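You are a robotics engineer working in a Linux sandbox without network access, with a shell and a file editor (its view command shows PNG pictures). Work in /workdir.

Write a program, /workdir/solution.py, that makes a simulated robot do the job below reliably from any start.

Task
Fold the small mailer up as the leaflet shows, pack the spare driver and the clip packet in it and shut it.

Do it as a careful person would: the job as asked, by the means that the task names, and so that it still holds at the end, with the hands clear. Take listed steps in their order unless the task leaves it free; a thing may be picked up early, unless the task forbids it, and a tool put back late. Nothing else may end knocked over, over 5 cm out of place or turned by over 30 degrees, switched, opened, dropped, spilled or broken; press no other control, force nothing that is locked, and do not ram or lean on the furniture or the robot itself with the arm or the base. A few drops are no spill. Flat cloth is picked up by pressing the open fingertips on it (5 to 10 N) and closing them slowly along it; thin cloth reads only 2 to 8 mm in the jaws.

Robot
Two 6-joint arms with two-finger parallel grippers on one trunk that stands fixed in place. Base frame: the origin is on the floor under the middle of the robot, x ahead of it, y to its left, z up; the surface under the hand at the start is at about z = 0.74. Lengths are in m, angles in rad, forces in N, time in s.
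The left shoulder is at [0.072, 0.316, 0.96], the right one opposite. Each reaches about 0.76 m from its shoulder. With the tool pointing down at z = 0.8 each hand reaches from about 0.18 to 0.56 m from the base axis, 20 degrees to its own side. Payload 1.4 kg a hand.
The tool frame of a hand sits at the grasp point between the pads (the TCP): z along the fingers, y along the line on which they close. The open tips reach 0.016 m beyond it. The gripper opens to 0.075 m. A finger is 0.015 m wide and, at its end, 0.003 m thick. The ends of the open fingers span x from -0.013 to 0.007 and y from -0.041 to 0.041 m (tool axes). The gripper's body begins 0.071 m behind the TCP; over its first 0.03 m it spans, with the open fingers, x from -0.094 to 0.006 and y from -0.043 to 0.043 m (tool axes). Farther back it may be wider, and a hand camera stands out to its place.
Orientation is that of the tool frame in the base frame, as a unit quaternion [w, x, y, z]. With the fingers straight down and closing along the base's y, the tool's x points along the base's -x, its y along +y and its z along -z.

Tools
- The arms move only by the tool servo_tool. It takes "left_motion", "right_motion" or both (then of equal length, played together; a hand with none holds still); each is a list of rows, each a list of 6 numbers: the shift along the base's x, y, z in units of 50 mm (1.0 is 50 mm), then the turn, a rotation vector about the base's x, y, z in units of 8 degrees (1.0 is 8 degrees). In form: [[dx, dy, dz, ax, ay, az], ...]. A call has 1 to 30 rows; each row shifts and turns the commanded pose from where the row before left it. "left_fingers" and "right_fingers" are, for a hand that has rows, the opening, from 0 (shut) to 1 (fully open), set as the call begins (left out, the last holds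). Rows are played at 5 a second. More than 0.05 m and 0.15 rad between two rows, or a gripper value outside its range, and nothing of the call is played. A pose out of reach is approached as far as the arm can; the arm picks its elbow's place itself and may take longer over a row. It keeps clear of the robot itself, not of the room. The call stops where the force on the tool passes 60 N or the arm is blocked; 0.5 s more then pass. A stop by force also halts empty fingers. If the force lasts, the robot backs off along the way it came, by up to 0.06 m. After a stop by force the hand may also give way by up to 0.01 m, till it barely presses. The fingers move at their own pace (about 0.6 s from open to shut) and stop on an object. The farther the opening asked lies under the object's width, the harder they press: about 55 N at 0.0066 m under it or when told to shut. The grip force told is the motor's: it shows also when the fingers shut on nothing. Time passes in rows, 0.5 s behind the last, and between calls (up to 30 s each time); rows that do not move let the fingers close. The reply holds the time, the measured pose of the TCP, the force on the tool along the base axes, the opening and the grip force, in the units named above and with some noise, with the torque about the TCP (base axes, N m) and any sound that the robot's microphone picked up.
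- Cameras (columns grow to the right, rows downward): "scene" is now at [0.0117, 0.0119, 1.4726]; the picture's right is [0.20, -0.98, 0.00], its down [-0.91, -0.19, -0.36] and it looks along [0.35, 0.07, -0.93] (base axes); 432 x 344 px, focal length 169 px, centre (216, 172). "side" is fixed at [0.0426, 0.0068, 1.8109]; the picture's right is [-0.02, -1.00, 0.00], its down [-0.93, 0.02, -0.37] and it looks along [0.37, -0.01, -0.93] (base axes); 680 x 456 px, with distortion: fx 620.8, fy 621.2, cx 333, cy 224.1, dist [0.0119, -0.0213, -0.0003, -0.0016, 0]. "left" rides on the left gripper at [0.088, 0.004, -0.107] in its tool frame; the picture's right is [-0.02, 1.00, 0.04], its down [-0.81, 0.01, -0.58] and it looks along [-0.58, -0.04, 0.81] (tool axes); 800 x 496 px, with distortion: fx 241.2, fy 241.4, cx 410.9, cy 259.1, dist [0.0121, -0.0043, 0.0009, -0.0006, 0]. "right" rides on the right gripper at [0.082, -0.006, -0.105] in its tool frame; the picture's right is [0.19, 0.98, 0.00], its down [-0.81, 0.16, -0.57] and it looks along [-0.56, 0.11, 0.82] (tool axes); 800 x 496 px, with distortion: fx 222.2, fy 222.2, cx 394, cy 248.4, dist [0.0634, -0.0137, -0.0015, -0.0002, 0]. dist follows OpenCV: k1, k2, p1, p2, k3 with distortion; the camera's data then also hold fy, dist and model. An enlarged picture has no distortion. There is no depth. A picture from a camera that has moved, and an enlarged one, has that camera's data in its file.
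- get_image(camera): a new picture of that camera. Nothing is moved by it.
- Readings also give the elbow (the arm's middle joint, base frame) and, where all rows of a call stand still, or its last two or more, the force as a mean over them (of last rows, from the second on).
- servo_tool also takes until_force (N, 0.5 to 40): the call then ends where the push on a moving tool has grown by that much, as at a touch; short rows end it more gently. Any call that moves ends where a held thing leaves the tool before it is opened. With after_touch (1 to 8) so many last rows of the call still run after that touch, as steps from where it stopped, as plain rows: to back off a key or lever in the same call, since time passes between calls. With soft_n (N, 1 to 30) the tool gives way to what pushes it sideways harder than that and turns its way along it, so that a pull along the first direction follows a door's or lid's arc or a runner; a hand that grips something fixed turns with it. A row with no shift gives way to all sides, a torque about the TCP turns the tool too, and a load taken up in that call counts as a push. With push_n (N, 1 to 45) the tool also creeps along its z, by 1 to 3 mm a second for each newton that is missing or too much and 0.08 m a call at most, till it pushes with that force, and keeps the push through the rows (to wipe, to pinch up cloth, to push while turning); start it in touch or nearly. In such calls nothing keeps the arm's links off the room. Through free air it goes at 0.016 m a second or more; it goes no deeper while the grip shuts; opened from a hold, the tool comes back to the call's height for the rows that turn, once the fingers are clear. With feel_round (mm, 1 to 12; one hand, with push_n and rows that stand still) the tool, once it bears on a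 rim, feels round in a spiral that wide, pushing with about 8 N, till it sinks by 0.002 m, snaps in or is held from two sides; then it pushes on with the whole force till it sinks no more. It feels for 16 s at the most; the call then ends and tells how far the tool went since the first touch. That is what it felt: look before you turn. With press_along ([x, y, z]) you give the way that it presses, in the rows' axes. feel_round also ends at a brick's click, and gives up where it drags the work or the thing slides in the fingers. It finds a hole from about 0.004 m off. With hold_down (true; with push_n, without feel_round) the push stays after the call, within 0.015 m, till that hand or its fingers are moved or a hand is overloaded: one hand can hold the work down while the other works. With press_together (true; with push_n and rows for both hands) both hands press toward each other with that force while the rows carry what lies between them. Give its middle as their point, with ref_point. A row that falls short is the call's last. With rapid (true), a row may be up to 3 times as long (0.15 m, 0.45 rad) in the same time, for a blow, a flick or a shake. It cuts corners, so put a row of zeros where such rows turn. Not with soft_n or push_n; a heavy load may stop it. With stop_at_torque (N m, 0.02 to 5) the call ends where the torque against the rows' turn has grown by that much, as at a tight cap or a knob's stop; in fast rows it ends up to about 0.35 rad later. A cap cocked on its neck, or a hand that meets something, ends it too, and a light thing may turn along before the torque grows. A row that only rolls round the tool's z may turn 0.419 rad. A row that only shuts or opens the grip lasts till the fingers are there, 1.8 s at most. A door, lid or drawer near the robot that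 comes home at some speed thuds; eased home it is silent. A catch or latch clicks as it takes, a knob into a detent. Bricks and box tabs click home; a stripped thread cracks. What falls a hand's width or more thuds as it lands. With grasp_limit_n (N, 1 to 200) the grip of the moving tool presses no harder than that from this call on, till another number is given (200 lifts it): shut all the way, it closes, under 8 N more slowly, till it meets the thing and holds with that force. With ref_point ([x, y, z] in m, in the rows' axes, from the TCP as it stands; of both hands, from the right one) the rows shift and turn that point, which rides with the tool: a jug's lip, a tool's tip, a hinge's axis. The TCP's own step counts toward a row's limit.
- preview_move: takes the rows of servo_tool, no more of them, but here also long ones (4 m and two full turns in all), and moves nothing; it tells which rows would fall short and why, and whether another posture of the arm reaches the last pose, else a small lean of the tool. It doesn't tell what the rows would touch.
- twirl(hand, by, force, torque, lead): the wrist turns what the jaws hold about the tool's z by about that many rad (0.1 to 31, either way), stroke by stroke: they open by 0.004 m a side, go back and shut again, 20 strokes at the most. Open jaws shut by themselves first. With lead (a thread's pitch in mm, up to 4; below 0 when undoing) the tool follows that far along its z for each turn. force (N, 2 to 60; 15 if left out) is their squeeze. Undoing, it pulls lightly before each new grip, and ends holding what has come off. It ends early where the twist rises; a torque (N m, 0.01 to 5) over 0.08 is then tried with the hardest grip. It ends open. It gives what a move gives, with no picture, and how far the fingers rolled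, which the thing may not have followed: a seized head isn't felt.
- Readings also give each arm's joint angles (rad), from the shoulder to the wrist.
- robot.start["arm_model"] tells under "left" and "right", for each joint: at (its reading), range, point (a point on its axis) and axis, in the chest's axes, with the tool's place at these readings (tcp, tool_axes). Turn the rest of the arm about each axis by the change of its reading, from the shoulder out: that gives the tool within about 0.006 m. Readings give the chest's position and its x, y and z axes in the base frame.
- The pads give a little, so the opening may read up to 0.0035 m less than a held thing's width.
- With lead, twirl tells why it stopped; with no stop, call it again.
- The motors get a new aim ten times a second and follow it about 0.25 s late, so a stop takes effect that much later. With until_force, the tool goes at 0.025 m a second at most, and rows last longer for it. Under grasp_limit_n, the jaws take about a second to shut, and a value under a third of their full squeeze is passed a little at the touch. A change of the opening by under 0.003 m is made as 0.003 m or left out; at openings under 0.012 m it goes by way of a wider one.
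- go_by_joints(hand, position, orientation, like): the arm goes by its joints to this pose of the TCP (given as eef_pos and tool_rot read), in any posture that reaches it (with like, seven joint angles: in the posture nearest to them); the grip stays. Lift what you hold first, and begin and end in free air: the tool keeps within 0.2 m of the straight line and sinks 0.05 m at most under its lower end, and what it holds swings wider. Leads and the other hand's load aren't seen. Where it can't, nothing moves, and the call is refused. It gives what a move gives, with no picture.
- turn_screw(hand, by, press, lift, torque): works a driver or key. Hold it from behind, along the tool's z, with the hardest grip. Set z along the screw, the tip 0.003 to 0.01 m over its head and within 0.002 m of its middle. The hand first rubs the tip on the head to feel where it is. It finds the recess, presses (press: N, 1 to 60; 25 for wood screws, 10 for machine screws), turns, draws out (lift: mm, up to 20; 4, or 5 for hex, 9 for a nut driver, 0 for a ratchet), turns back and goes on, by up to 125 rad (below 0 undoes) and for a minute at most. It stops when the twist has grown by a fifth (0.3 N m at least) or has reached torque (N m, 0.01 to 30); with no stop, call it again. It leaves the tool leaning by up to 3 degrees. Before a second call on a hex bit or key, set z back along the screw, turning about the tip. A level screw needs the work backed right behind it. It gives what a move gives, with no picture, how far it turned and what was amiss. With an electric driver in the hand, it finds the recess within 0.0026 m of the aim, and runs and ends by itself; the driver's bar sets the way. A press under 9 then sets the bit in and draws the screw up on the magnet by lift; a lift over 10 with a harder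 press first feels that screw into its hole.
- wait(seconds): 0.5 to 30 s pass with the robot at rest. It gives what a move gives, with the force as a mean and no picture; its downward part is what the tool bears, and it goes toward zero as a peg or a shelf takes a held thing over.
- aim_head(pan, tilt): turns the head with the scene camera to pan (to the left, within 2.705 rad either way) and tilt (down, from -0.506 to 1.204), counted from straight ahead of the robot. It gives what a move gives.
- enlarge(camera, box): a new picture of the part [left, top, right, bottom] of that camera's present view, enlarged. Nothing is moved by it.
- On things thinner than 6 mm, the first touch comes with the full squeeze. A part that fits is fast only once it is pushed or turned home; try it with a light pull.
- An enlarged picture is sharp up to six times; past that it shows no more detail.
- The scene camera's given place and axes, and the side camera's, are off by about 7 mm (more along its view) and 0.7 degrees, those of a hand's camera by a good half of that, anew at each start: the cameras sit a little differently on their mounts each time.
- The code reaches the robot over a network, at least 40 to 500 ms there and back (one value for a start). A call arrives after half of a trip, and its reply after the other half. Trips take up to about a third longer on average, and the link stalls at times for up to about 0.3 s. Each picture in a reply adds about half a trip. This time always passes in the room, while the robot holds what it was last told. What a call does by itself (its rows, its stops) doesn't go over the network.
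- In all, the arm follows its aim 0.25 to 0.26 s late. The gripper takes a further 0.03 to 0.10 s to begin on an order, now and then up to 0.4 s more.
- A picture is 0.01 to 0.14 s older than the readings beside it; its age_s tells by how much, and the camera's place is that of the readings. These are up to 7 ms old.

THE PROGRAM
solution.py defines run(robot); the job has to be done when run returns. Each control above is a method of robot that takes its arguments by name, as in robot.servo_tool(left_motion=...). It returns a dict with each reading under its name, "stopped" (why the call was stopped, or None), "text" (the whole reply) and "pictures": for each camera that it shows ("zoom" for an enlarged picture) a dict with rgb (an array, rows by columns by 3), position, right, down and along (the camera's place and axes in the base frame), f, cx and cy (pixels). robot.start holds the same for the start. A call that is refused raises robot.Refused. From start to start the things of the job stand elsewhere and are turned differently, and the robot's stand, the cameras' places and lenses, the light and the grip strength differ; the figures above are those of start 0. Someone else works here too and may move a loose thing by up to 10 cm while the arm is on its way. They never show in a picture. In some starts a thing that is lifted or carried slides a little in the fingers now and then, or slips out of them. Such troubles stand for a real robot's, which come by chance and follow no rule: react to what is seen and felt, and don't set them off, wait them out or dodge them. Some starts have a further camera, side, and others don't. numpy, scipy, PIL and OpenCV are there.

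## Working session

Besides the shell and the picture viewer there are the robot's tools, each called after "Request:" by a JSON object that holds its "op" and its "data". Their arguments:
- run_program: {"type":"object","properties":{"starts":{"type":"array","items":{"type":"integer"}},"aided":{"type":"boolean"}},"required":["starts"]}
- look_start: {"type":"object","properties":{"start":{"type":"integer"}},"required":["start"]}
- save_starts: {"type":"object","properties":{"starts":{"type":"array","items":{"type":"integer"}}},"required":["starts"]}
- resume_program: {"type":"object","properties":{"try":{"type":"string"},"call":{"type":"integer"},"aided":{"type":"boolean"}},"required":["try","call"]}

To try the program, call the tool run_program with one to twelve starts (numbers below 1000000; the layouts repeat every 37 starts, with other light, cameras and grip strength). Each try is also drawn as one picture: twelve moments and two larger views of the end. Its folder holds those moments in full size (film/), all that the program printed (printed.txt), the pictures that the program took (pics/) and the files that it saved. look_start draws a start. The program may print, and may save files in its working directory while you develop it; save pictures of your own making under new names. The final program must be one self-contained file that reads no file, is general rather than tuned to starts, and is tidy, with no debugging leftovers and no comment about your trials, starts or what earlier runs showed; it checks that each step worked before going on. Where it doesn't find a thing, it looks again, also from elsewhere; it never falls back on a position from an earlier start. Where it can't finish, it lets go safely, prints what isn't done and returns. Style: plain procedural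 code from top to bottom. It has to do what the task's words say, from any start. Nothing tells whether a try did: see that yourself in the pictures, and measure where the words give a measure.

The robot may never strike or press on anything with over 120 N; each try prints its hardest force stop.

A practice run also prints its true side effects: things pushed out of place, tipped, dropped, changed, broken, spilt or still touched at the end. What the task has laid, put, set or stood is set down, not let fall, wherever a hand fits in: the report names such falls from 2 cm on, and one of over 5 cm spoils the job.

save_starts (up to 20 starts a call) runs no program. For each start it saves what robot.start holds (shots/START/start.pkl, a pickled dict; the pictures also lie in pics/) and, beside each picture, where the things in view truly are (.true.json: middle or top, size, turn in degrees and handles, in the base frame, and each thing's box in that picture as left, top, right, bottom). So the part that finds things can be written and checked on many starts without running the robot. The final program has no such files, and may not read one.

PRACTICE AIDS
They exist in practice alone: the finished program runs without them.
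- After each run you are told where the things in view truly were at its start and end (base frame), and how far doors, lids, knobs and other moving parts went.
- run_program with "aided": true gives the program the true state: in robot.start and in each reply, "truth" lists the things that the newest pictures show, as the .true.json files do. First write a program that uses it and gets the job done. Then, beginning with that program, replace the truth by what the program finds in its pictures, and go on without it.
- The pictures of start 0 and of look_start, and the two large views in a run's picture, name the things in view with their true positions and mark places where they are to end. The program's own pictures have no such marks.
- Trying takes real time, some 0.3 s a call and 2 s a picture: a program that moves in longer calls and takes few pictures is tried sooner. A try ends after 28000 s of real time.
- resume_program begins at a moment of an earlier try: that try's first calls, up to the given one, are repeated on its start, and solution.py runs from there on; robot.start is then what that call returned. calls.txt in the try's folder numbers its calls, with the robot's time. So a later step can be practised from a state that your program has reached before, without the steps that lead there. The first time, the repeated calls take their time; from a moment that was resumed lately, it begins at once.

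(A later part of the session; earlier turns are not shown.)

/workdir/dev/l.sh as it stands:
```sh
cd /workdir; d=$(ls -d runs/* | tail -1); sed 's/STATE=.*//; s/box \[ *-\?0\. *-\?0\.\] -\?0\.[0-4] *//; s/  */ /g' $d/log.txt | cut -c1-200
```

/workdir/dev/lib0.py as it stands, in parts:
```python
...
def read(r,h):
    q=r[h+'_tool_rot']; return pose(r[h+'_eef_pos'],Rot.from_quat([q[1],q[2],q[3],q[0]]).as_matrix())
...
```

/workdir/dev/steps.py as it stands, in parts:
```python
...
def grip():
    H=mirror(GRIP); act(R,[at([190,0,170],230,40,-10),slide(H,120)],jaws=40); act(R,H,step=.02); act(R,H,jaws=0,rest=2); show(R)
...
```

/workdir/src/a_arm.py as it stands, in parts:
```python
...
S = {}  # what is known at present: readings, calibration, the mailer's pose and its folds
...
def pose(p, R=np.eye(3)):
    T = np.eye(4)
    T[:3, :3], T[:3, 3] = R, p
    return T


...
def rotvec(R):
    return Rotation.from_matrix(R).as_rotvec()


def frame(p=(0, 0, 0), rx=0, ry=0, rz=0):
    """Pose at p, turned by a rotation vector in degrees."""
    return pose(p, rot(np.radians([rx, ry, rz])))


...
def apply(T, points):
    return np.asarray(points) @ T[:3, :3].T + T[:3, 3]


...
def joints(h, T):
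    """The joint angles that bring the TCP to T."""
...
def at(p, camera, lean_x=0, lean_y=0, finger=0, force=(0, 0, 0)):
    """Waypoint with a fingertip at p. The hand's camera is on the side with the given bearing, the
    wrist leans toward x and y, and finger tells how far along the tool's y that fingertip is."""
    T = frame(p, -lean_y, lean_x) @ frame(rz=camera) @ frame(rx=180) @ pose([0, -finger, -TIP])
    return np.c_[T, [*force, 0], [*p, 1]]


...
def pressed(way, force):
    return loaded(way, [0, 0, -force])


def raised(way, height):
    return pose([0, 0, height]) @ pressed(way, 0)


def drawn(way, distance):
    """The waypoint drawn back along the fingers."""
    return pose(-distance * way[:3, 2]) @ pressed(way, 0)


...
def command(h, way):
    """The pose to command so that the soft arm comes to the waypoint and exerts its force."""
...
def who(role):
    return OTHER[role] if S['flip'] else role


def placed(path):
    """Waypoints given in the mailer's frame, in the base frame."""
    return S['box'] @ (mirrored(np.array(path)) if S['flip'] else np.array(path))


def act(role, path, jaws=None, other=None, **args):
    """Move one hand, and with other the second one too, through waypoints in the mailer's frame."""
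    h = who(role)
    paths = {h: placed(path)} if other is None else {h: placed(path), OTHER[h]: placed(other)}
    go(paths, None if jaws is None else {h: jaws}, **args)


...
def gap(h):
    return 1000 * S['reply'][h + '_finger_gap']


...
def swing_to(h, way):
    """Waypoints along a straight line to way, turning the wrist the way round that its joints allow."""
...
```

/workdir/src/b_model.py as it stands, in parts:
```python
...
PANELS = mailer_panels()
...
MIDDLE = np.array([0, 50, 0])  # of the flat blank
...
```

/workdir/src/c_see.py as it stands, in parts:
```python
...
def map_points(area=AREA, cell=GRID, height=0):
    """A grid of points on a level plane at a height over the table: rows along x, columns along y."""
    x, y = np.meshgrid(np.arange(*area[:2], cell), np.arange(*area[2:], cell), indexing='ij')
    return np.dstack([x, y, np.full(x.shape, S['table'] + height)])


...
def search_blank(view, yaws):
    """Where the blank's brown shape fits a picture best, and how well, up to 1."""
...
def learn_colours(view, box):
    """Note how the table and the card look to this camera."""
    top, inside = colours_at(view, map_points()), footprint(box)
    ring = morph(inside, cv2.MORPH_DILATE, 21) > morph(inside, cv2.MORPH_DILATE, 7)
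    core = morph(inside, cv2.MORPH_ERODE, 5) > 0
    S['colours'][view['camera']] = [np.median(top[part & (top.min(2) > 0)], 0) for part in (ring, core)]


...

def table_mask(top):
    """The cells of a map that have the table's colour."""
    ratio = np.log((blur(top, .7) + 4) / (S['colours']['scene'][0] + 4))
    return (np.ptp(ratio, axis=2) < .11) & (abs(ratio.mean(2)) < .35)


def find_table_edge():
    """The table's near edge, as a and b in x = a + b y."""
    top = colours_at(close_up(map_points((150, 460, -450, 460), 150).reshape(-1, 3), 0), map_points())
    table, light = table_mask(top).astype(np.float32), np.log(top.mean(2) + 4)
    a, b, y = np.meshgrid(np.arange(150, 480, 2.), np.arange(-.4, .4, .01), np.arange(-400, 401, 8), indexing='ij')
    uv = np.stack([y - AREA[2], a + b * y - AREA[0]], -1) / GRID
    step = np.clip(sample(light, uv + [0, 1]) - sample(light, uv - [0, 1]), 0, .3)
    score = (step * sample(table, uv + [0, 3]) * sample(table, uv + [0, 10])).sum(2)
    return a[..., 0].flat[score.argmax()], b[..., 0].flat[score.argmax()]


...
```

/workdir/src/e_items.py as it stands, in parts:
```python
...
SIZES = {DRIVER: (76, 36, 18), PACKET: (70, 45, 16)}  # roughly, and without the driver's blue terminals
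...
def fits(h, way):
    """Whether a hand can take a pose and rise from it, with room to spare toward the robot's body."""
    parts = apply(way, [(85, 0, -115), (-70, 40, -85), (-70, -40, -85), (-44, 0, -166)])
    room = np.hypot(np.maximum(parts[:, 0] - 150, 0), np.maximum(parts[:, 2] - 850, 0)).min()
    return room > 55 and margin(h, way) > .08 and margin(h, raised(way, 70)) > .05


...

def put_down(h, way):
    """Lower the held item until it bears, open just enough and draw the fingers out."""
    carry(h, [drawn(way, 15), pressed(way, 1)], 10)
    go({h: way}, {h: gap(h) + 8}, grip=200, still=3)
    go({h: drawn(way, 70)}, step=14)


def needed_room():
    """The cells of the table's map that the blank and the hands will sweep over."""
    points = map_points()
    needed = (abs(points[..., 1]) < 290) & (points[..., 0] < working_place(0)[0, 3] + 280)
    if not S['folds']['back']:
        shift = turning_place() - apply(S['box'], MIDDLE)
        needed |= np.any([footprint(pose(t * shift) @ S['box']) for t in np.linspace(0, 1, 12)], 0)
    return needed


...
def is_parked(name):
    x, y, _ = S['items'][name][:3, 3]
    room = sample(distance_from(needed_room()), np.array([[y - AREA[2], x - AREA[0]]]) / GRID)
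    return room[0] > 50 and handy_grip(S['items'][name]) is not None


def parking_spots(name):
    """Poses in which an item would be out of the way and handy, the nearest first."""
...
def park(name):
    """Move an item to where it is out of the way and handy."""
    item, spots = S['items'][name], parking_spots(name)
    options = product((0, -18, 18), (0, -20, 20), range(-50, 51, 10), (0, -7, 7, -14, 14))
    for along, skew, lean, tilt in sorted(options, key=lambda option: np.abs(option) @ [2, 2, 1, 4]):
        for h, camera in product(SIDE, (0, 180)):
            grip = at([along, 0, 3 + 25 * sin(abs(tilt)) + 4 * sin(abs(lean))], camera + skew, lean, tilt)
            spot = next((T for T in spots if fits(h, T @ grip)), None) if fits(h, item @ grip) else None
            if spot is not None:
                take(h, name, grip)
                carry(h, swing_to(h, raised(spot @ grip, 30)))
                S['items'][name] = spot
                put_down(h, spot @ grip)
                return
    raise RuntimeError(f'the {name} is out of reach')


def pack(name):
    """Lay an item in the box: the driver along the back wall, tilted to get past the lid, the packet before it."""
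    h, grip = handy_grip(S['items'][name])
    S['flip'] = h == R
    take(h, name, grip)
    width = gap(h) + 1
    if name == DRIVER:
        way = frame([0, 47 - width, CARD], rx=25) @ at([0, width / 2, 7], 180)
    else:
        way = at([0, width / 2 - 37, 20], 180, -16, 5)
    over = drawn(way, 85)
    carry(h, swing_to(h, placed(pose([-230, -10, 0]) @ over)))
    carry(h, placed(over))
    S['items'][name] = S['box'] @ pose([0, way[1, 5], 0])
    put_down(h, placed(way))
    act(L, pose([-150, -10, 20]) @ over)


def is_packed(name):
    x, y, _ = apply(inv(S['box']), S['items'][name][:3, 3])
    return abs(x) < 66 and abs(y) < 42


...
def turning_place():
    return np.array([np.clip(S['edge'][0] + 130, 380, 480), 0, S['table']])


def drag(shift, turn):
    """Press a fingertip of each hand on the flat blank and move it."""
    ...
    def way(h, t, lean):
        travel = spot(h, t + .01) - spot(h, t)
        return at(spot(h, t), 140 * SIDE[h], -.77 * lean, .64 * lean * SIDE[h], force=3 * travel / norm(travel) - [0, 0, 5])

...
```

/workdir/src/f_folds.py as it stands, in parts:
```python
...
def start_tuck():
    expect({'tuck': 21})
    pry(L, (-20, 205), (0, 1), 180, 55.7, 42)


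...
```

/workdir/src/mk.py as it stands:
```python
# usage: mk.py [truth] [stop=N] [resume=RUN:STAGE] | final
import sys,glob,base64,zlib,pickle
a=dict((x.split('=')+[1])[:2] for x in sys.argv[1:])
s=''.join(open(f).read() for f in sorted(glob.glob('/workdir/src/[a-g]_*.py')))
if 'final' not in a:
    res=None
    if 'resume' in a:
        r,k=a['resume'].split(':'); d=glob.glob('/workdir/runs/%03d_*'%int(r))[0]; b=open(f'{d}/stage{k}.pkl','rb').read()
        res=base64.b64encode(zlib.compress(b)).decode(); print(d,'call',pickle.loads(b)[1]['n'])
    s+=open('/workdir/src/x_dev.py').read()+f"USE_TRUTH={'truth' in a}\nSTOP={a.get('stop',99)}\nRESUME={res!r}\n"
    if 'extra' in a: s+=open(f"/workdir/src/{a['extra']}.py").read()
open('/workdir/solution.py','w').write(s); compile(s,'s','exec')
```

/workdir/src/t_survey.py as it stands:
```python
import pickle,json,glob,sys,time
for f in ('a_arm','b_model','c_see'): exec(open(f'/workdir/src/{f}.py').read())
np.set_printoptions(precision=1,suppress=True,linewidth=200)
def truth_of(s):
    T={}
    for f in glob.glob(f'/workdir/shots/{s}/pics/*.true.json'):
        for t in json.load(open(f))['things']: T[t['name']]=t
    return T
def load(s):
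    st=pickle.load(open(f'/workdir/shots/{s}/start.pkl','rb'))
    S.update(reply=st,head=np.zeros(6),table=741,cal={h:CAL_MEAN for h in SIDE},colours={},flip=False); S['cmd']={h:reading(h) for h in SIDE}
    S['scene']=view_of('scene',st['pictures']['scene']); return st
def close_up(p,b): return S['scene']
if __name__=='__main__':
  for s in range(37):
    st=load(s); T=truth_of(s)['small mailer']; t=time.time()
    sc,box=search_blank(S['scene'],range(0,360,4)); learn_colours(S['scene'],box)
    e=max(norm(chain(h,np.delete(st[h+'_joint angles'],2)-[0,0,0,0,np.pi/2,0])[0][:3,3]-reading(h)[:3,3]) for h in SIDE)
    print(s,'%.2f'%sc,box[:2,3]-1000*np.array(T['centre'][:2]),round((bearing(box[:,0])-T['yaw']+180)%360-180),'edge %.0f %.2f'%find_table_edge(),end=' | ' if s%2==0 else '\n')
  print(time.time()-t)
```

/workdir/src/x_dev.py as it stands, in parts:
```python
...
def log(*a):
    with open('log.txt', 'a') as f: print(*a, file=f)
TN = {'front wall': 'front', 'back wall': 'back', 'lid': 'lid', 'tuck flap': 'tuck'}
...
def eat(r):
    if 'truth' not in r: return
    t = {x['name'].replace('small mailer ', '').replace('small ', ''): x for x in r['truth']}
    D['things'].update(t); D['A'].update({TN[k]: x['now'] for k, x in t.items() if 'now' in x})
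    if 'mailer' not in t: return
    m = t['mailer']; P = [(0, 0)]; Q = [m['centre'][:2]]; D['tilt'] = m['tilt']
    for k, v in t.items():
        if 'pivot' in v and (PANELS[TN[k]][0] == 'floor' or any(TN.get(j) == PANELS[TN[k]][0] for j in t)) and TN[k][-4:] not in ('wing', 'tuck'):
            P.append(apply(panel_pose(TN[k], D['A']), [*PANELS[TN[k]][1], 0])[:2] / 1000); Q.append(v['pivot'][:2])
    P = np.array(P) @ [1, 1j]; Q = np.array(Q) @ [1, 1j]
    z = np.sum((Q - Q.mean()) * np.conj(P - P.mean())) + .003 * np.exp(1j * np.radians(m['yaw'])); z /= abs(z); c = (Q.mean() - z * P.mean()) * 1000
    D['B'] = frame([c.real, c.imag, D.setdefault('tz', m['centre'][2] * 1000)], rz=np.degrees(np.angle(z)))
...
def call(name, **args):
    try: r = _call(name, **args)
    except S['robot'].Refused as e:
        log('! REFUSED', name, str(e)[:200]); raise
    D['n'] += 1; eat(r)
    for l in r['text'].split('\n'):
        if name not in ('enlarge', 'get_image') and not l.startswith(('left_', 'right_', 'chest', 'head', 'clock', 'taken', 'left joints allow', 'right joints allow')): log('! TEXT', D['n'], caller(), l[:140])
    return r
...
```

```bash
cd /workdir; grep -o "'tuck': [0-9.-]*, \|'lid': [0-9.-]*" runs/063*/log.txt | tail -2; python3 - <<'E'
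p='/workdir/src/e_items.py'; s=open(p).read()
a=s.index("def put_down"); b=s.index("def needed_room")
s=s[:a]+'''def put_down(h, way, above):
    """Lower the held item until it bears, open just enough and draw the fingers out."""
    carry(h, [drawn(way, 20), pressed(way, 1)], 10)
    go({h: way}, {h: gap(h) + 7}, grip=200, still=3)
    go({h: [drawn(way, 20), above]}, step=14)


'''+s[b:]
s=s.replace("put_down(h, spot @ grip)","put_down(h, spot @ grip, raised(spot @ grip, 70))")
a=s.index("        way = at([0, width / 2 - 37"); b=s.index("def is_packed")
s=s[:a]+'''        way = at([10, width / 2 - 36, 20], 180, -5, 0)
    over = at([0, -12, 100], 180, -5, -22)
    carry(h, swing_to(h, placed(pose([-230, -10, 0]) @ over)))
    carry(h, placed(over))
    S['items'][name] = S['box'] @ pose([0, way[1, 5], 0])
    put_down(h, placed(way), placed(over))
    act(L, pose([-150, -10, 20]) @ over)


'''+s[b:]
s=s.replace("(abs(points[..., 1]) < 290)","(abs(points[..., 1]) < 300)")
open(p,'w').write(s)
E
cat > src/t_park.py <<'E'
import glob
for f in sorted(glob.glob('/workdir/src/[a-g]_*.py')): exec(open(f).read())
src=open('/workdir/src/t_survey.py').read(); exec(src[:src.index('if __name__')])
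def photo(c): return S['scene']
def table_mask(top): return abs(map_points()[...,1])<520
def take(h,name,grip): out.append(f'{h[0]} lean {np.degrees(np.arccos(-grip[2,2])):.0f}')
carry=put_down=swing_to=lambda *a:0
def go(p,*a,**k): out.append('drag%d'%len(p)); raise KeyError
for s in range(37):
    st=load(s); T=truth_of(s); out=[s]; t=time.time()
    sc,S['box']=search_blank(S['scene'],range(0,360,4)); learn_colours(S['scene'],S['box'])
    tm=table_mask; exec(open('/workdir/src/c_see.py').read().split('def table_mask')[1].split('def find_table')[0].join(['def table_mask',''])); S['edge']=find_table_edge(); table_mask=tm
    S['folds']={'back':0}; S['items']={n:frame([*(1000*np.array(T[n]['centre'][:2])),741],rz=T[n]['yaw']) for n in SIZES}
    for n in SIZES:
        if not is_parked(n):
            p=S['items'][n][:2,3]
            try: park(n); out.append(n[-6]+' %.0f'%norm(S['items'][n][:2,3]-p))
            except RuntimeError as e: out.append(f'FAIL {n} {p} {T[n]["yaw"]} {len(parking_spots(n))} {apply(S["box"],MIDDLE)} {S["edge"]}')
    sh=turning_place()-apply(S['box'],MIDDLE)
    try: drag(sh*min(1.2,120/norm(sh)),0)
    except KeyError: pass
    print(*out,end=' | ')
E
python3 src/t_park.py
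```

```text
'tuck': 17.1, 
'lid': -0.4
0 r lean 0 d 157 drag2 | 1 l lean 0 d 158 drag2 | 2 l lean 0 p 212 drag2 | 3 l lean 0 p 138 drag2 | 4 l lean 0 p 201 drag2 | 5 l lean 0 d 121 r lean 0 p 63 drag2 | 6 l lean 20 p 131 drag2 | 7 l lean 0 d 207 r lean 14 p 118 drag2 | 8 l lean 0 d 266 drag2 | 9 l lean 0 d 206 drag2 | 10 r lean 10 d 9 l lean 0 p 67 drag2 | 11 l lean 0 d 191 r lean 0 p 65 drag2 | 12 l lean 10 d 263 drag2 | 13 l lean 10 d 158 drag2 | 14 l lean 20 d 131 drag2 | 15 l lean 0 d 214 drag2 | 16 r lean 0 d 244 drag2 | 17 r lean 30 p 324 drag2 | 18 l lean 30 d 278 drag2 | 19 l lean 0 d 125 drag2 | 20 r lean 10 p 256 drag2 | 21 l lean 0 d 117 drag2 | 22 FAIL spare driver [242. 450.] -38.0 466 [344. 208. 741.] (np.float64(214.0), np.float64(-0.12999999999999978)) r lean 30 p 318 drag2 | 23 l lean 0 d 173 drag2 | 24 r lean 0 d 104 l lean 10 p 94 drag2 | 25 r lean 20 d 323 drag2 | 26 r lean 0 p 170 drag2 | 27 l lean 0 d 135 r lean 0 p 62 drag2 | 28 l lean 0 d 215 r lean 0 p 46 drag2 | 29 r lean 10 d 53 l lean 0 p 86 drag2 | 30 l lean 0 d 109 r lean 0 p 75 drag2 | 31 drag2 | 32 l lean 20 d 68 drag2 | 33 l lean 0 p 223 drag2 | 34 l lean 0 d 112 r lean 0 p 73 drag2 | 35 r lean 10 d 117 l lean 0 p 117 drag2 | 36 l lean 0 d 65 r lean 30 p 217 drag2 | 
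```

```bash
cd /workdir; python3 - <<'E'
p='/workdir/src/e_items.py'; s=open(p).read()
s=s.replace("room = np.hypot(np.maximum(parts[:, 0] - 150, 0), np.maximum(parts[:, 2] - 850, 0)).min()","room = norm(np.maximum(abs(parts) - [150, 400, 850], 0), axis=1).min()")
open(p,'w').write(s)
E
python3 src/t_park.py | grep -o "| 22[^|]*"; python3 src/mk.py truth
```

```text
| 22 r lean 30 p 318 drag2 
```

Request:
{"op": "run_program", "data": {"starts": [14], "aided": true}}

```text
start 14: the program ran to its end; ended at 479 s after 280 calls; force stops 0; side effects: none; picture: runs/068_start14/film.png
truly, at the start (base frame, m): small mailer middle [0.47, -0.174, 0.742], turned 15.0 degrees; spare driver middle [0.607, 0.267, 0.75], turned -141.0 degrees; small mailer inside top [0.469, -0.17, 0.743], turned 15.0 degrees; clip packet middle [0.373, -0.358, 0.748], turned -50.0 degrees; small mailer left outer wall middle [0.357, -0.204, 0.742], turned to -0.0 degrees (shut 90.0, open 0.0); small mailer left wall top middle [0.325, -0.212, 0.742], turned to -0.0 degrees (shut 90.0, open 0.0); small mailer left front ear middle [0.387, -0.278, 0.742], turned to -0.0 degrees (shut 90.0, open 0.0); small mailer left inner wall middle [0.295, -0.22, 0.742], turned to -0.0 degrees (shut 90.0, open 0.0); small mailer left back ear middle [0.346, -0.125, 0.742], turned to 0.0 degrees (shut 90.0, open 0.0); small mailer front wall middle [0.491, -0.252, 0.742], turned to 0.0 degrees (shut 90.0, open 0.0); small mailer back wall middle [0.45, -0.096, 0.742], turned to -0.0 degrees (shut 90.0, open 0.0); small mailer left lid wing middle [0.335, -0.044, 0.742], turned to 0.0 degrees (shut 90.0, open 0.0); small mailer lid middle [0.43, -0.02, 0.742], turned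 to -0.0 degrees (shut 90.0, open 0.0); small mailer right front ear middle [0.594, -0.223, 0.742], turned to -0.0 degrees (shut 90.0, open 0.0); small mailer right outer wall middle [0.584, -0.144, 0.742], turned to -0.0 degrees (shut 90.0, open 0.0); small mailer right back ear middle [0.554, -0.07, 0.742], turned to 0.0 degrees (shut 90.0, open 0.0)
truly, at the end (base frame, m): small mailer middle [0.5, -0.127, 0.742], turned 11.0 degrees; spare driver middle [0.538, 0.373, 0.75], turned -90.0 degrees; small mailer inside top [0.499, -0.123, 0.744], turned 11.0 degrees; clip packet middle [0.373, -0.358, 0.748], turned -50.0 degrees; small mailer left front ear middle [0.409, -0.224, 0.747], turned to 0.0 degrees (shut 90.0, open 0.0); small mailer left lid wing middle [0.388, -0.067, 0.846], turned to -1.1 degrees (shut 90.0, open 0.0); small mailer tuck flap middle [0.482, -0.034, 0.919], turned to 15.3 degrees (shut 90.0, open 0.0); small mailer left inner wall middle [0.322, -0.16, 0.743], turned to -0.0 degrees (shut 90.0, open 0.0); small mailer left wall top middle [0.353, -0.155, 0.742], turned to -0.0 degrees (shut 90.0, open 0.0); small mailer left outer wall middle [0.384, -0.149, 0.742], turned to 0.6 degrees (shut 90.0, open 0.0); small mailer front wall middle [0.515, -0.205, 0.747], turned to 10.1 degrees (shut 90.0, open 0.0); small mailer lid middle [0.485, -0.049, 0.846], turned to -3.1 degrees (shut 90.0, open 0.0); small mailer left back ear middle [0.384, -0.08, 0.766], turned to -26.0 degrees (shut 90.0, open 0.0); small mailer back wall middle [0.489, -0.07, 0.771], turned to 76.4 degrees (shut 90.0, open 0.0); small mailer right front ear middle [0.62, -0.184, 0.748], turned to 0.9 degrees (shut 90.0, open 0.0); small mailer right lid wing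 middle [0.581, -0.031, 0.847], turned to 0.1 degrees (shut 90.0, open 0.0)
truly, parts that move: small mailer left outer wall turns from 90 (shut) to 0 (open) degrees: -0 at the start, -0.1 to 4.8 on the way, 0.6 at the end; small mailer left wall top turns from 90 (shut) to 0 (open) degrees: -0 at the start, -0 to -0 on the way, -0 at the end; small mailer left front ear turns from 90 (shut) to 0 (open) degrees: -0 at the start, -0 to -0 on the way, 0 at the end; small mailer left inner wall turns from 90 (shut) to 0 (open) degrees: -0 at the start, -0 to -0 on the way, -0 at the end; small mailer left back ear turns from 90 (shut) to 0 (open) degrees: 0 at the start, -68.5 to 0.1 on the way, -26 at the end; small mailer front wall turns from 90 (shut) to 0 (open) degrees: 0 at the start, 0 to 24.5 on the way, 10.1 at the end; small mailer back wall turns from 90 (shut) to 0 (open) degrees: -0 at the start, -0 to 159.4 on the way, 76.4 at the end; small mailer left lid wing turns from 90 (shut) to 0 (open) degrees: 0 at the start, -1.1 to 0.1 on the way, -1.1 at the end
The mailer is not folded, packed and shut: the front wall doesn't stay up.
```

```bash
cd /workdir; grep -v '^\.' runs/068*/log.txt | cut -c1-170; awk '/start_front_wall/{c++} c>=1&&c<2' runs/068*/log.txt | cut -c1-150
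```

```text
- cal 23 sllllrrrr [3, 4] 1s err [ -1.6 -12.9  -6.3] z -1.3
- item 28 spare driver scene (606 268 39) err(-1 1 0 0)
- item 30 clip packet scene (372 -355 130) err(-1 3 -0 0)
> 31 <lambda>  
- item 34 spare driver left (610 266 39) err(3 -1 0 0)
- item 45 spare driver scene (536 373 90) err(-2 0 0 0)
- item 47 clip packet scene (372 -355 130) err(-1 3 0 0)
> 47 <lambda>  
- drag from (457 -124 15) by (20 118 0)
> 54 <lambda>  
- drag from (467 -51 15) by (15 73 0)
> 61 <lambda>  
- drag from (475 -5 14) by (-53 -18 -17)
> 68 <lambda>  
- drag from (445 -18 10) by (-23 -3 -16)
> 75 <lambda>  
- drag from (438 -22 7) by (-17 4 -17)
> 82 <lambda>  
- drag from (432 -21 6) by (-3 2 -15)
- cal 123 sllllllllrrrrrrrr [9, 12] 3s err [ -1.1 -16.   -8.3] z 1.5
# stage 1 call 123 t=211
> 123 start_tuck  
! TEXT 133 pry+17 stops so far: 1
! TEXT 133 pry+17 stopped in row 4 (left hand): the arm was blocked; the commanded pose is now the measured one
! CUT 133 start_tuck stopped in row 4 (left hand): the arm was blocked; the commanded pose is now the measured one
! TEXT 134 let_go+6 stops so far: 1
! TEXT 135 let_go+6 stops so far: 1
! TEXT 136 let_go+6 stops so far: 1
! TEXT 137 let_go+6 stops so far: 1
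! TEXT 138 let_go+6 stops so far: 1
! TEXT 139 let_go+6 stops so far: 1
! TEXT 140 stand_by+3 stops so far: 1
= 143 start_tuck moved(24 -50 -2) tuck=13
> 143 start_back_wall  
! TEXT 144 approach+3 stops so far: 1
! TEXT 145 hold_down+3 stops so far: 1
! TEXT 146 hold_down+4 stops so far: 1
! TEXT 147 hold_down+5 stops so far: 1
! TEXT 148 approach+3 stops so far: 1
! TEXT 149 start_back_wall+13 stops so far: 1
! TEXT 150 start_back_wall+14 stops so far: 1
! TEXT 151 start_back_wall+15 stops so far: 1
! TEXT 152 wait+1 stops so far: 1
! TEXT 153 start_back_wall+17 stops so far: 1
! TEXT 154 ease_off+2 stops so far: 1
! TEXT 155 ease_off+3 stops so far: 1
! TEXT 156 ease_off+4 stops so far: 1
! TEXT 157 stand_by+3 stops so far: 1
= 160 start_back_wall moved(0 -1 0) back=32
> 160 fold_back_wall  
! TEXT 161 approach+3 stops so far: 1
! TEXT 162 hold_down+3 stops so far: 1
! TEXT 163 hold_down+4 stops so far: 1
! TEXT 164 hold_down+5 stops so far: 1
! TEXT 165 approach+3 stops so far: 1
! TEXT 166 fold_back_wall+10 stops so far: 1
! TEXT 167 fold_back_wall+11 stops so far: 1
! TEXT 168 overfold+7 stops so far: 1
! TEXT 169 overfold+7 stops so far: 1
! TEXT 170 overfold+7 stops so far: 1
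! TEXT 171 overfold+7 stops so far: 1
! TEXT 172 overfold+7 stops so far: 1
! TEXT 173 overfold+7 stops so far: 1
! TEXT 174 wait+1 stops so far: 1
! TEXT 175 overfold+9 stops so far: 1
! TEXT 176 ease_off+2 stops so far: 1
! TEXT 177 ease_off+3 stops so far: 1
! TEXT 178 ease_off+4 stops so far: 1
! TEXT 179 fold_back_wall+14 stops so far: 1
! TEXT 180 stand_by+3 stops so far: 1
= 183 fold_back_wall moved(1 3 2) back=95 Lbe=-36 Rbe=-36
# stage 2 call 183 t=324
> 183 start_front_wall  
! TEXT 184 approach+3 stops so far: 1
! TEXT 185 pry+11 stops so far: 1
! TEXT 186 pry+12 stops so far: 1
! TEXT 187 pry+13 stops so far: 1
! TEXT 188 pry+14 stops so far: 1
! TEXT 189 pry+15 stops so far: 1
! TEXT 190 pry+17 stops so far: 1
! TEXT 191 pry+17 stops so far: 1
! TEXT 192 pry+17 stops so far: 1
! TEXT 193 pry+17 stops so far: 1
! TEXT 194 wait+1 stops so far: 1
! TEXT 195 pry+19 stops so far: 1
! TEXT 196 pry+20 stops so far: 1
! TEXT 197 stand_by+3 stops so far: 1
= 200 start_front_wall moved(-0 0 -1) back=82
> 200 start_front_wall  1
! TEXT 201 approach+3 stops so far: 1
! TEXT 202 pry+11 stops so far: 1
! TEXT 203 pry+12 stops so far: 1
! TEXT 204 pry+13 stops so far: 1
! TEXT 205 pry+14 stops so far: 1
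! TEXT 206 pry+15 stops so far: 1
! TEXT 207 pry+17 stops so far: 1
! TEXT 208 pry+17 stops so far: 1
! TEXT 209 pry+17 stops so far: 1
! TEXT 210 pry+17 stops so far: 1
! TEXT 211 wait+1 the right wrist leant on something, up to 6 N
! TEXT 211 wait+1 stops so far: 1
! TEXT 212 pry+19 stops so far: 1
! TEXT 213 pry+20 stops so far: 1
! TEXT 214 stand_by+3 stops so far: 1
= 217 start_front_wall moved(0 -1 -0) front=8
> 217 fold_front_wall  
! TEXT 218 approach+3 stops so far: 1
! TEXT 219 fold_front_wall+8 stops so far: 1
! TEXT 220 approach+3 stops so far: 1
! TEXT 221 hold_down+3 stops so far: 1
! TEXT 222 hold_down+4 stops so far: 1
! TEXT 223 hold_down+5 stops so far: 1
! TEXT 224 approach+3 stops so far: 1
! TEXT 225 fold_front_wall+11 stops so far: 1
! TEXT 226 fold_front_wall+12 stops so far: 1
! TEXT 227 wait+1 stops so far: 1
! TEXT 228 overfold+9 stops so far: 1
! TEXT 229 fold_front_wall+14 stops so far: 1
! TEXT 230 fold_front_wall+16 stops so far: 1
! TEXT 231 ease_off+2 stops so far: 1
! TEXT 232 ease_off+3 stops so far: 1
! TEXT 233 ease_off+4 stops so far: 1
! TEXT 234 fold_front_wall+18 stops so far: 1
! TEXT 235 stand_by+3 stops so far: 1
= 238 fold_front_wall moved(46 -6 8) back=76 Lbe=-26 Rbe=-32
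> 238 fold_front_wall  1
! TEXT 239 approach+3 stops so far: 1
! TEXT 240 fold_front_wall+8 left hand out of reach, approached as far as the arm can: row 5 (row 5: the arm would meet the other arm; short by 0.021 m and 0.035 rad)
! TEXT 240 fold_front_wall+8 stops so far: 1
! CUT 240 fold_front_wall a pose is out of reach
! TEXT 241 let_go+6 stops so far: 1
! TEXT 242 let_go+6 stops so far: 1
! TEXT 243 let_go+6 left hand out of reach, approached as far as the arm can: row 1 (row 1: the arm would meet the other arm; short by 0.005 m and 0.0 rad)
! TEXT 243 let_go+6 stops so far: 1
! TEXT 244 let_go+6 right hand out of reach, approached as far as the arm can: row 1 (row 1: the arm would meet the other arm; short by 0.006 m and 0.0 rad)
! TEXT 244 let_go+6 stops so far: 1
! TEXT 245 let_go+6 left hand out of reach, approached as far as the arm can: row 2 (row 2: the arm would meet the other arm; short by 0.013 m and 0.017 rad)
! TEXT 245 let_go+6 stops so far: 1
! TEXT 246 let_go+6 stops so far: 1
! TEXT 247 stand_by+3 stops so far: 1
= 250 fold_front_wall moved(0 0 0)
> 250 fold_front_wall  2
! TEXT 251 approach+3 stops so far: 1
! TEXT 252 fold_front_wall+8 left hand out of reach, approached as far as the arm can: row 5 (row 5: the arm would meet the other arm; short by 0.022 m and 0.035 rad)
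! TEXT 252 fold_front_wall+8 stops so far: 1
! CUT 252 fold_front_wall a pose is out of reach
! TEXT 253 let_go+6 stops so far: 1
! TEXT 254 let_go+6 stops so far: 1
! TEXT 255 let_go+6 left hand out of reach, approached as far as the arm can: row 1 (row 1: the arm would meet the other arm; short by 0.009 m and 0.017 rad)
! TEXT 255 let_go+6 stops so far: 1
! TEXT 256 let_go+6 right hand out of reach, approached as far as the arm can: row 1 (row 1: the arm would meet the other arm; short by 0.013 m and 0.0 rad)
! TEXT 256 let_go+6 stops so far: 1
! TEXT 257 let_go+6 left hand out of reach, approached as far as the arm can: row 1 (row 1: the arm would meet the other arm; short by 0.014 m and 0.017 rad)
! TEXT 257 let_go+6 stops so far: 1
! TEXT 258 let_go+6 right hand out of reach, approached as far as the arm can: row 1 (row 1: the arm would meet the other arm; short by 0.014 m and 0.017 rad)
! TEXT 258 let_go+6 stops so far: 1
! TEXT 259 stand_by+3 stops so far: 1
= 262 fold_front_wall moved(0 0 0)
> 262 fold_front_wall  3
! TEXT 263 approach+3 stops so far: 1
! TEXT 264 fold_front_wall+8 left hand out of reach, approached as far as the arm can: row 5 (row 5: the arm would meet the other arm; short by 0.022 m and 0.035 rad)
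! TEXT 264 fold_front_wall+8 stops so far: 1
! CUT 264 fold_front_wall a pose is out of reach
! TEXT 265 let_go+6 stops so far: 1
! TEXT 266 let_go+6 stops so far: 1
! TEXT 267 let_go+6 left hand out of reach, approached as far as the arm can: row 1 (row 1: the arm would meet the other arm; short by 0.003 m and 0.0 rad)
! TEXT 267 let_go+6 stops so far: 1
! TEXT 268 let_go+6 right hand out of reach, approached as far as the arm can: row 1 (row 1: the arm would meet the other arm; short by 0.011 m and 0.0 rad)
! TEXT 268 let_go+6 stops so far: 1
! TEXT 269 let_go+6 left hand out of reach, approached as far as the arm can: row 1 (row 1: the arm would meet the other arm; short by 0.013 m and 0.017 rad)
! TEXT 269 let_go+6 stops so far: 1
! TEXT 270 let_go+6 stops so far: 1
! TEXT 271 stand_by+3 stops so far: 1
= 274 fold_front_wall moved(0 0 0)
! TEXT 275 let_go+6 stops so far: 1
! TEXT 276 let_go+6 stops so far: 1
! TEXT 277 let_go+6 stops so far: 1
! TEXT 278 let_go+6 stops so far: 1
! TEXT 279 let_go+6 stops so far: 1
! TEXT 280 let_go+6 stops so far: 1
# end 280 t=479 real 541 cpu 16
> 183 start_front_wall  
! TEXT 184 approach+3 stops so far: 1
. 184 approach+3 r(40 -65 92)e(-0 0 2)F(-6 -1 0)g74.8 box(3 0 13 0)
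! TEXT 185 pry+11 stops so far: 1
. 185 pry+11 r(42 -65 13)e(2 0 3)F(1 0 0)g74.8 box(2 5 10 0)
! TEXT 186 pry+12 stops so far: 1
. 186 pry+12 r(40 -67 2)e(0 -1 1)F(-1 0 4)g74.8 box(2 5 10 0)
! TEXT 187 pry+13 stops so far: 1
. 187 pry+13 r(40 -67 2)e(0 -1 1)F(2 0 4)g62.8 box(2 4 10 0)
! TEXT 188 pry+14 stops so far: 1
. 188 pry+14 r(40 -67 -0)e(0 -1 -1)F(1 1 33)g62.8 box(2 4 10 0)
! TEXT 189 pry+15 stops so far: 1
. 189 pry+15 r(40 -64 -0)e(-0 2 -1)F(1 -3 33)g62.6 box(2 3 10 0)
! TEXT 190 pry+17 stops so far: 1
. 190 pry+17 r(40 -36 -1)e(-0 11 -2)F(-1 -5 32)g42.0 box(2 3 10 0)
! TEXT 191 pry+17 stops so far: 1
. 191 pry+17 r(40 -27 -4)e(0 20 -5)F(2 -0 33)g23.9 box(2 3 10 0)
! TEXT 192 pry+17 stops so far: 1
. 192 pry+17 r(40 -16 -10)e(-0 31 -11)F(0 -1 32)g0.0 box(1 6 9 0) back=90
! TEXT 193 pry+17 stops so far: 1
. 193 pry+17 r(41 -18 -13)e(1 29 -14)F(0 -2 30)g0.0 box(1 8 8 0) back=82
! TEXT 194 wait+1 stops so far: 1
! TEXT 195 pry+19 stops so far: 1
. 195 pry+19 r(41 -52 7)e(1 -5 6)F(3 1 18)g73.1 box(1 8 8 0)
! TEXT 196 pry+20 stops so far: 1
. 196 pry+20 r(38 -44 78)e(-2 3 -2)F(7 1 -0)g74.1 box(3 1 13 0)
! TEXT 197 stand_by+3 stops so far: 1
. 197 stand_by+3 l(-93 467 170)e(-2 -0 -0)F(0 -0 1)g75.0 r(-152 -207 171)e(1 3 1)F(0 1 0)g74.1
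```

```bash
cd /workdir; python3 - <<'E'
p='/workdir/src/x_dev.py'; s=open(p).read()
s=s.replace("'taken', ","'taken', 'stops so', ")
s=s.replace("[*PANELS[TN[k]][1], 0])[:2] / 1000)","np.add([*PANELS[TN[k]][1], 0], [0, 81 * ('back ear' in k) - 81 * ('front ear' in k), 0]))[:2] / 1000)")
open(p,'w').write(s)
E
cat > dev/s.sh <<'E'
# s.sh RUN [FROM TO]: summary, or the moves between two calls
cd /workdir; f=$(ls -d runs/$1* | tail -1)/log.txt
if [ -z "$2" ]; then grep -v '^[.>]\|stops so far\|let_go+' $f | cut -c1-${W:-150}; else grep -v 'stops so far' $f | awk -v a=$2 -v b=$3 '{n=($2+0>0)?$2:$3} n+0>=a&&n+0<=b' | sed 's/^\. //' | cut -c1-${W:-150}; fi
E
bash dev/s.sh 068 62 67;  bash dev/s.sh 068 123 140; sed 's/STATE=.*//' runs/035*/log.txt | head -12 | cut -c1-150
```

```text
62 drag+18 l(10 132 54)e(2 3 4)F(3 -1 1)g0.0 r(-8 -29 52)e(0 0 2)F(-5 -0 0)g0.0
63 drag+19 l(10 130 3)e(2 1 3)F(-2 3 7)g0.0 r(-8 -29 2)e(0 1 2)F(-3 -1 7)g0.0
64 drag+21 l(-20 122 4)e(3 1 1)F(3 1 5)g0.0 r(-77 -27 4)e(11 -0 2)F(4 -0 2)g0.0 box(-34 9 5 0)
65 drag+23 l(-21 124 51)e(-1 2 -3)F(-2 3 -0)g0.0 r(-80 -30 49)e(-3 -3 -5)F(-3 0 -1)g0.0 box(-34 9 4 0)
66 stand_by+3 l(-57 420 169)e(-1 -0 -1)F(-1 -1 -0)g75.0 r(-226 -237 166)e(-3 1 -4)F(-0 1 -0)g75.0 box(-39 -21 -13 0)
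123 stand_by+3 l(-68 418 168)e(-1 0 -2)F(-1 -1 -1)g75.0 r(-128 -257 169)e(1 2 -1)F(0 1 0)g75.0 box(-2 -16 -8 0)
- cal 123 sllllllllrrrrrrrr [9, 12] 3s err [ -1.1 -16.   -8.3] z 1.5
> 123 start_tuck  
124 approach+3 l(-22 224 90)e(-2 3 -0)F(-4 2 0)g67.0 box(-1 26 15 0)
125 pry+11 l(-19 222 12)e(1 1 2)F(-1 1 2)g67.0 box(-1 26 15 0)
126 pry+12 l(-20 224 1)e(-0 2 -0)F(-0 0 5)g67.0 box(-1 26 15 0)
127 pry+13 l(-20 223 1)e(0 1 -0)F(1 -0 4)g56.1 box(-2 37 12 0)
128 pry+14 l(-22 223 -1)e(-2 1 -2)F(-1 2 33)g56.1 box(-2 37 12 0)
129 pry+15 l(-22 223 -1)e(-2 1 -2)F(0 4 33)g55.9 box(-2 37 12 0)
130 pry+17 l(-21 205 -0)e(-1 0 -1)F(-1 8 35)g54.6 box(-2 37 12 0) tuck=9
131 pry+17 l(-22 205 0)e(-2 -0 -1)F(-1 8 34)g54.0 box(-2 37 12 0) tuck=21
132 pry+17 l(-22 205 2)e(-2 -0 1)F(-2 7 35)g53.3 box(-2 37 12 0) tuck=33
! TEXT 133 pry+17 stopped in row 4 (left hand): the arm was blocked; the commanded pose is now the measured one
133 pry+17 l(-34 222 10)e(-14 17 9)F(3 -2 -1)g46.8 box(-2 33 12 0) tuck=17
! CUT 133 start_tuck stopped in row 4 (left hand): the arm was blocked; the commanded pose is now the measured one
134 let_go+6 l(-24 238 27)e(9 -5 -1)F(0 2 4)g71.4 box(1 21 15 0) tuck=12
135 let_go+6 r(-128 -256 169)e(0 1 0)F(0 0 -0)g75.0 box(1 21 15 0)
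136 let_go+6 l(50 124 16)e(80 -79 -67)F(-2 2 0)g71.8 box(22 -19 0 0)
137 let_go+6 r(-129 -256 238)e(-0 -0 -0)F(-1 0 -1)g75.0 box(23 -23 3 0)
138 let_go+6 l(46 135 45)e(75 -68 -97)F(-1 1 -0)g71.8 box(23 -23 3 0)
139 let_go+6 r(-101 -259 296)e(28 -2 -3)F(-1 -0 -1)g75.0 box(23 -23 3 0)
140 stand_by+3 l(-64 419 169)e(2 0 -1)F(2 -0 0)g75.0 r(-127 -258 173)e(1 1 3)F(-0 0 0)g75.0 box(24 -50 -2 0)
59 l [-20.  207.8   1. ] F[ 0.6 -0.5  4.1] g67.0 box [ 0. -0.] -0.0  
60 l [-19.5 206.6   1.2] F[ 0.8 -0.1  3.7] g56.1 box [-0.  2.] -0.0  
61 l [-21.9 206.5  -1.2] F[-0.7  1.4 33.1] g56.1 box [-0.  2.] -0.0  
62 l [-21.6 206.5  -0.9] F[ 0.2  4.  33.3] g56.1 box [-0.  2.] -0.0  
63 l [-20.3 205.4   0.1] F[-1.2  6.9 33.8] g54.8 box [-0.  2.] -0.0  tuck=10.1
64 l [-21.5 205.1   0.5] F[-0.8  6.8 34.9] g54.2 box [-0.  2.] -0.0  tuck=21.3
65 l [-21.2 204.9   2.7] F[-1.7  6.2 34.1] g53.6 box [-0.  2.] -0.1  tuck=33.4
66 l [-20.7 204.3   5.1] F[-1.   6.3 36.6] g52.5 box [-0.  2.] -0.1  tuck=44.5
69 l [-20.6 205.2  80.1] F[ 2.2 -1.4  0.7] g67.4 box [-0.  2.] -0.0  tuck=20.8
moved [-0.2  1.9] -0.0
MARK tuck 69 
[  0.     257.3305  18.359 ]
```

```bash
cd /workdir; sed -n '132,139p' runs/068*/calls.txt | cut -c1-260; cat > /tmp/s2.py <<'E'
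import glob,pickle
for f in sorted(glob.glob('/workdir/src/[a-g]_*.py')): exec(open(f).read())
np.set_printoptions(precision=2,suppress=True)
S.update(pickle.load(open(glob.glob('/workdir/runs/068*/stage1.pkl')[0],'rb'))[0])
def act(role,path,**k):
    w=placed(np.reshape(path,(-1,4,6))[-1]); C=command(who(role),w); N=command(who(role),pressed(w,0))
    print(joints(who(role),N),joints(who(role),C)-joints(who(role),N),round(norm(C[:3,3]-N[:3,3])),round(norm(rotvec(C[:3,:3]@N[:3,:3].T)),2))
approach=act; wait=lambda s:0
start_tuck()
E
python3 /tmp/s2.py | tail -8
```

```text
132 227.7 s servo_tool
133 229.8 s servo_tool
134 231.1 s servo_tool
135 232.3 s servo_tool
136 234.9 s servo_tool
137 236.9 s servo_tool
138 238.6 s servo_tool
139 240.6 s servo_tool
[-0.33  0.76  1.71  0.68  0.04 -0.4 ] [-0.    0.16  0.08 -0.13 -0.12  0.  ] 83 0.16
[-0.33  0.76  1.71  0.68  0.04 -0.4 ] [-0.02  0.15  0.07 -0.18 -0.05 -0.01] 73 0.07
[-0.41  0.82  1.58  0.83 -0.12 -0.47] [-0.02  0.16  0.07 -0.23 -0.01 -0.04] 77 0.03
[-0.48  0.91  1.42  1.01 -0.27 -0.56] [-0.02  0.16  0.06 -0.32  0.08 -0.07] 92 0.15
[-0.54  1.03  1.22  1.22 -0.41 -0.66] [-0.02  0.16  0.05 -0.42  0.16 -0.1 ] 119 0.3
[-0.59  1.2   0.95  1.47 -0.52 -0.77] [-0.02  0.15  0.04 -0.53  0.21 -0.12] 150 0.44
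[-0.59  1.2   0.95  1.47 -0.52 -0.77] [-0.    0.08  0.03 -0.24  0.08 -0.05] 71 0.18
[-0.35  0.62  1.57  0.97 -0.01 -0.42] [0. 0. 0. 0. 0. 0.] 0 0.0
```

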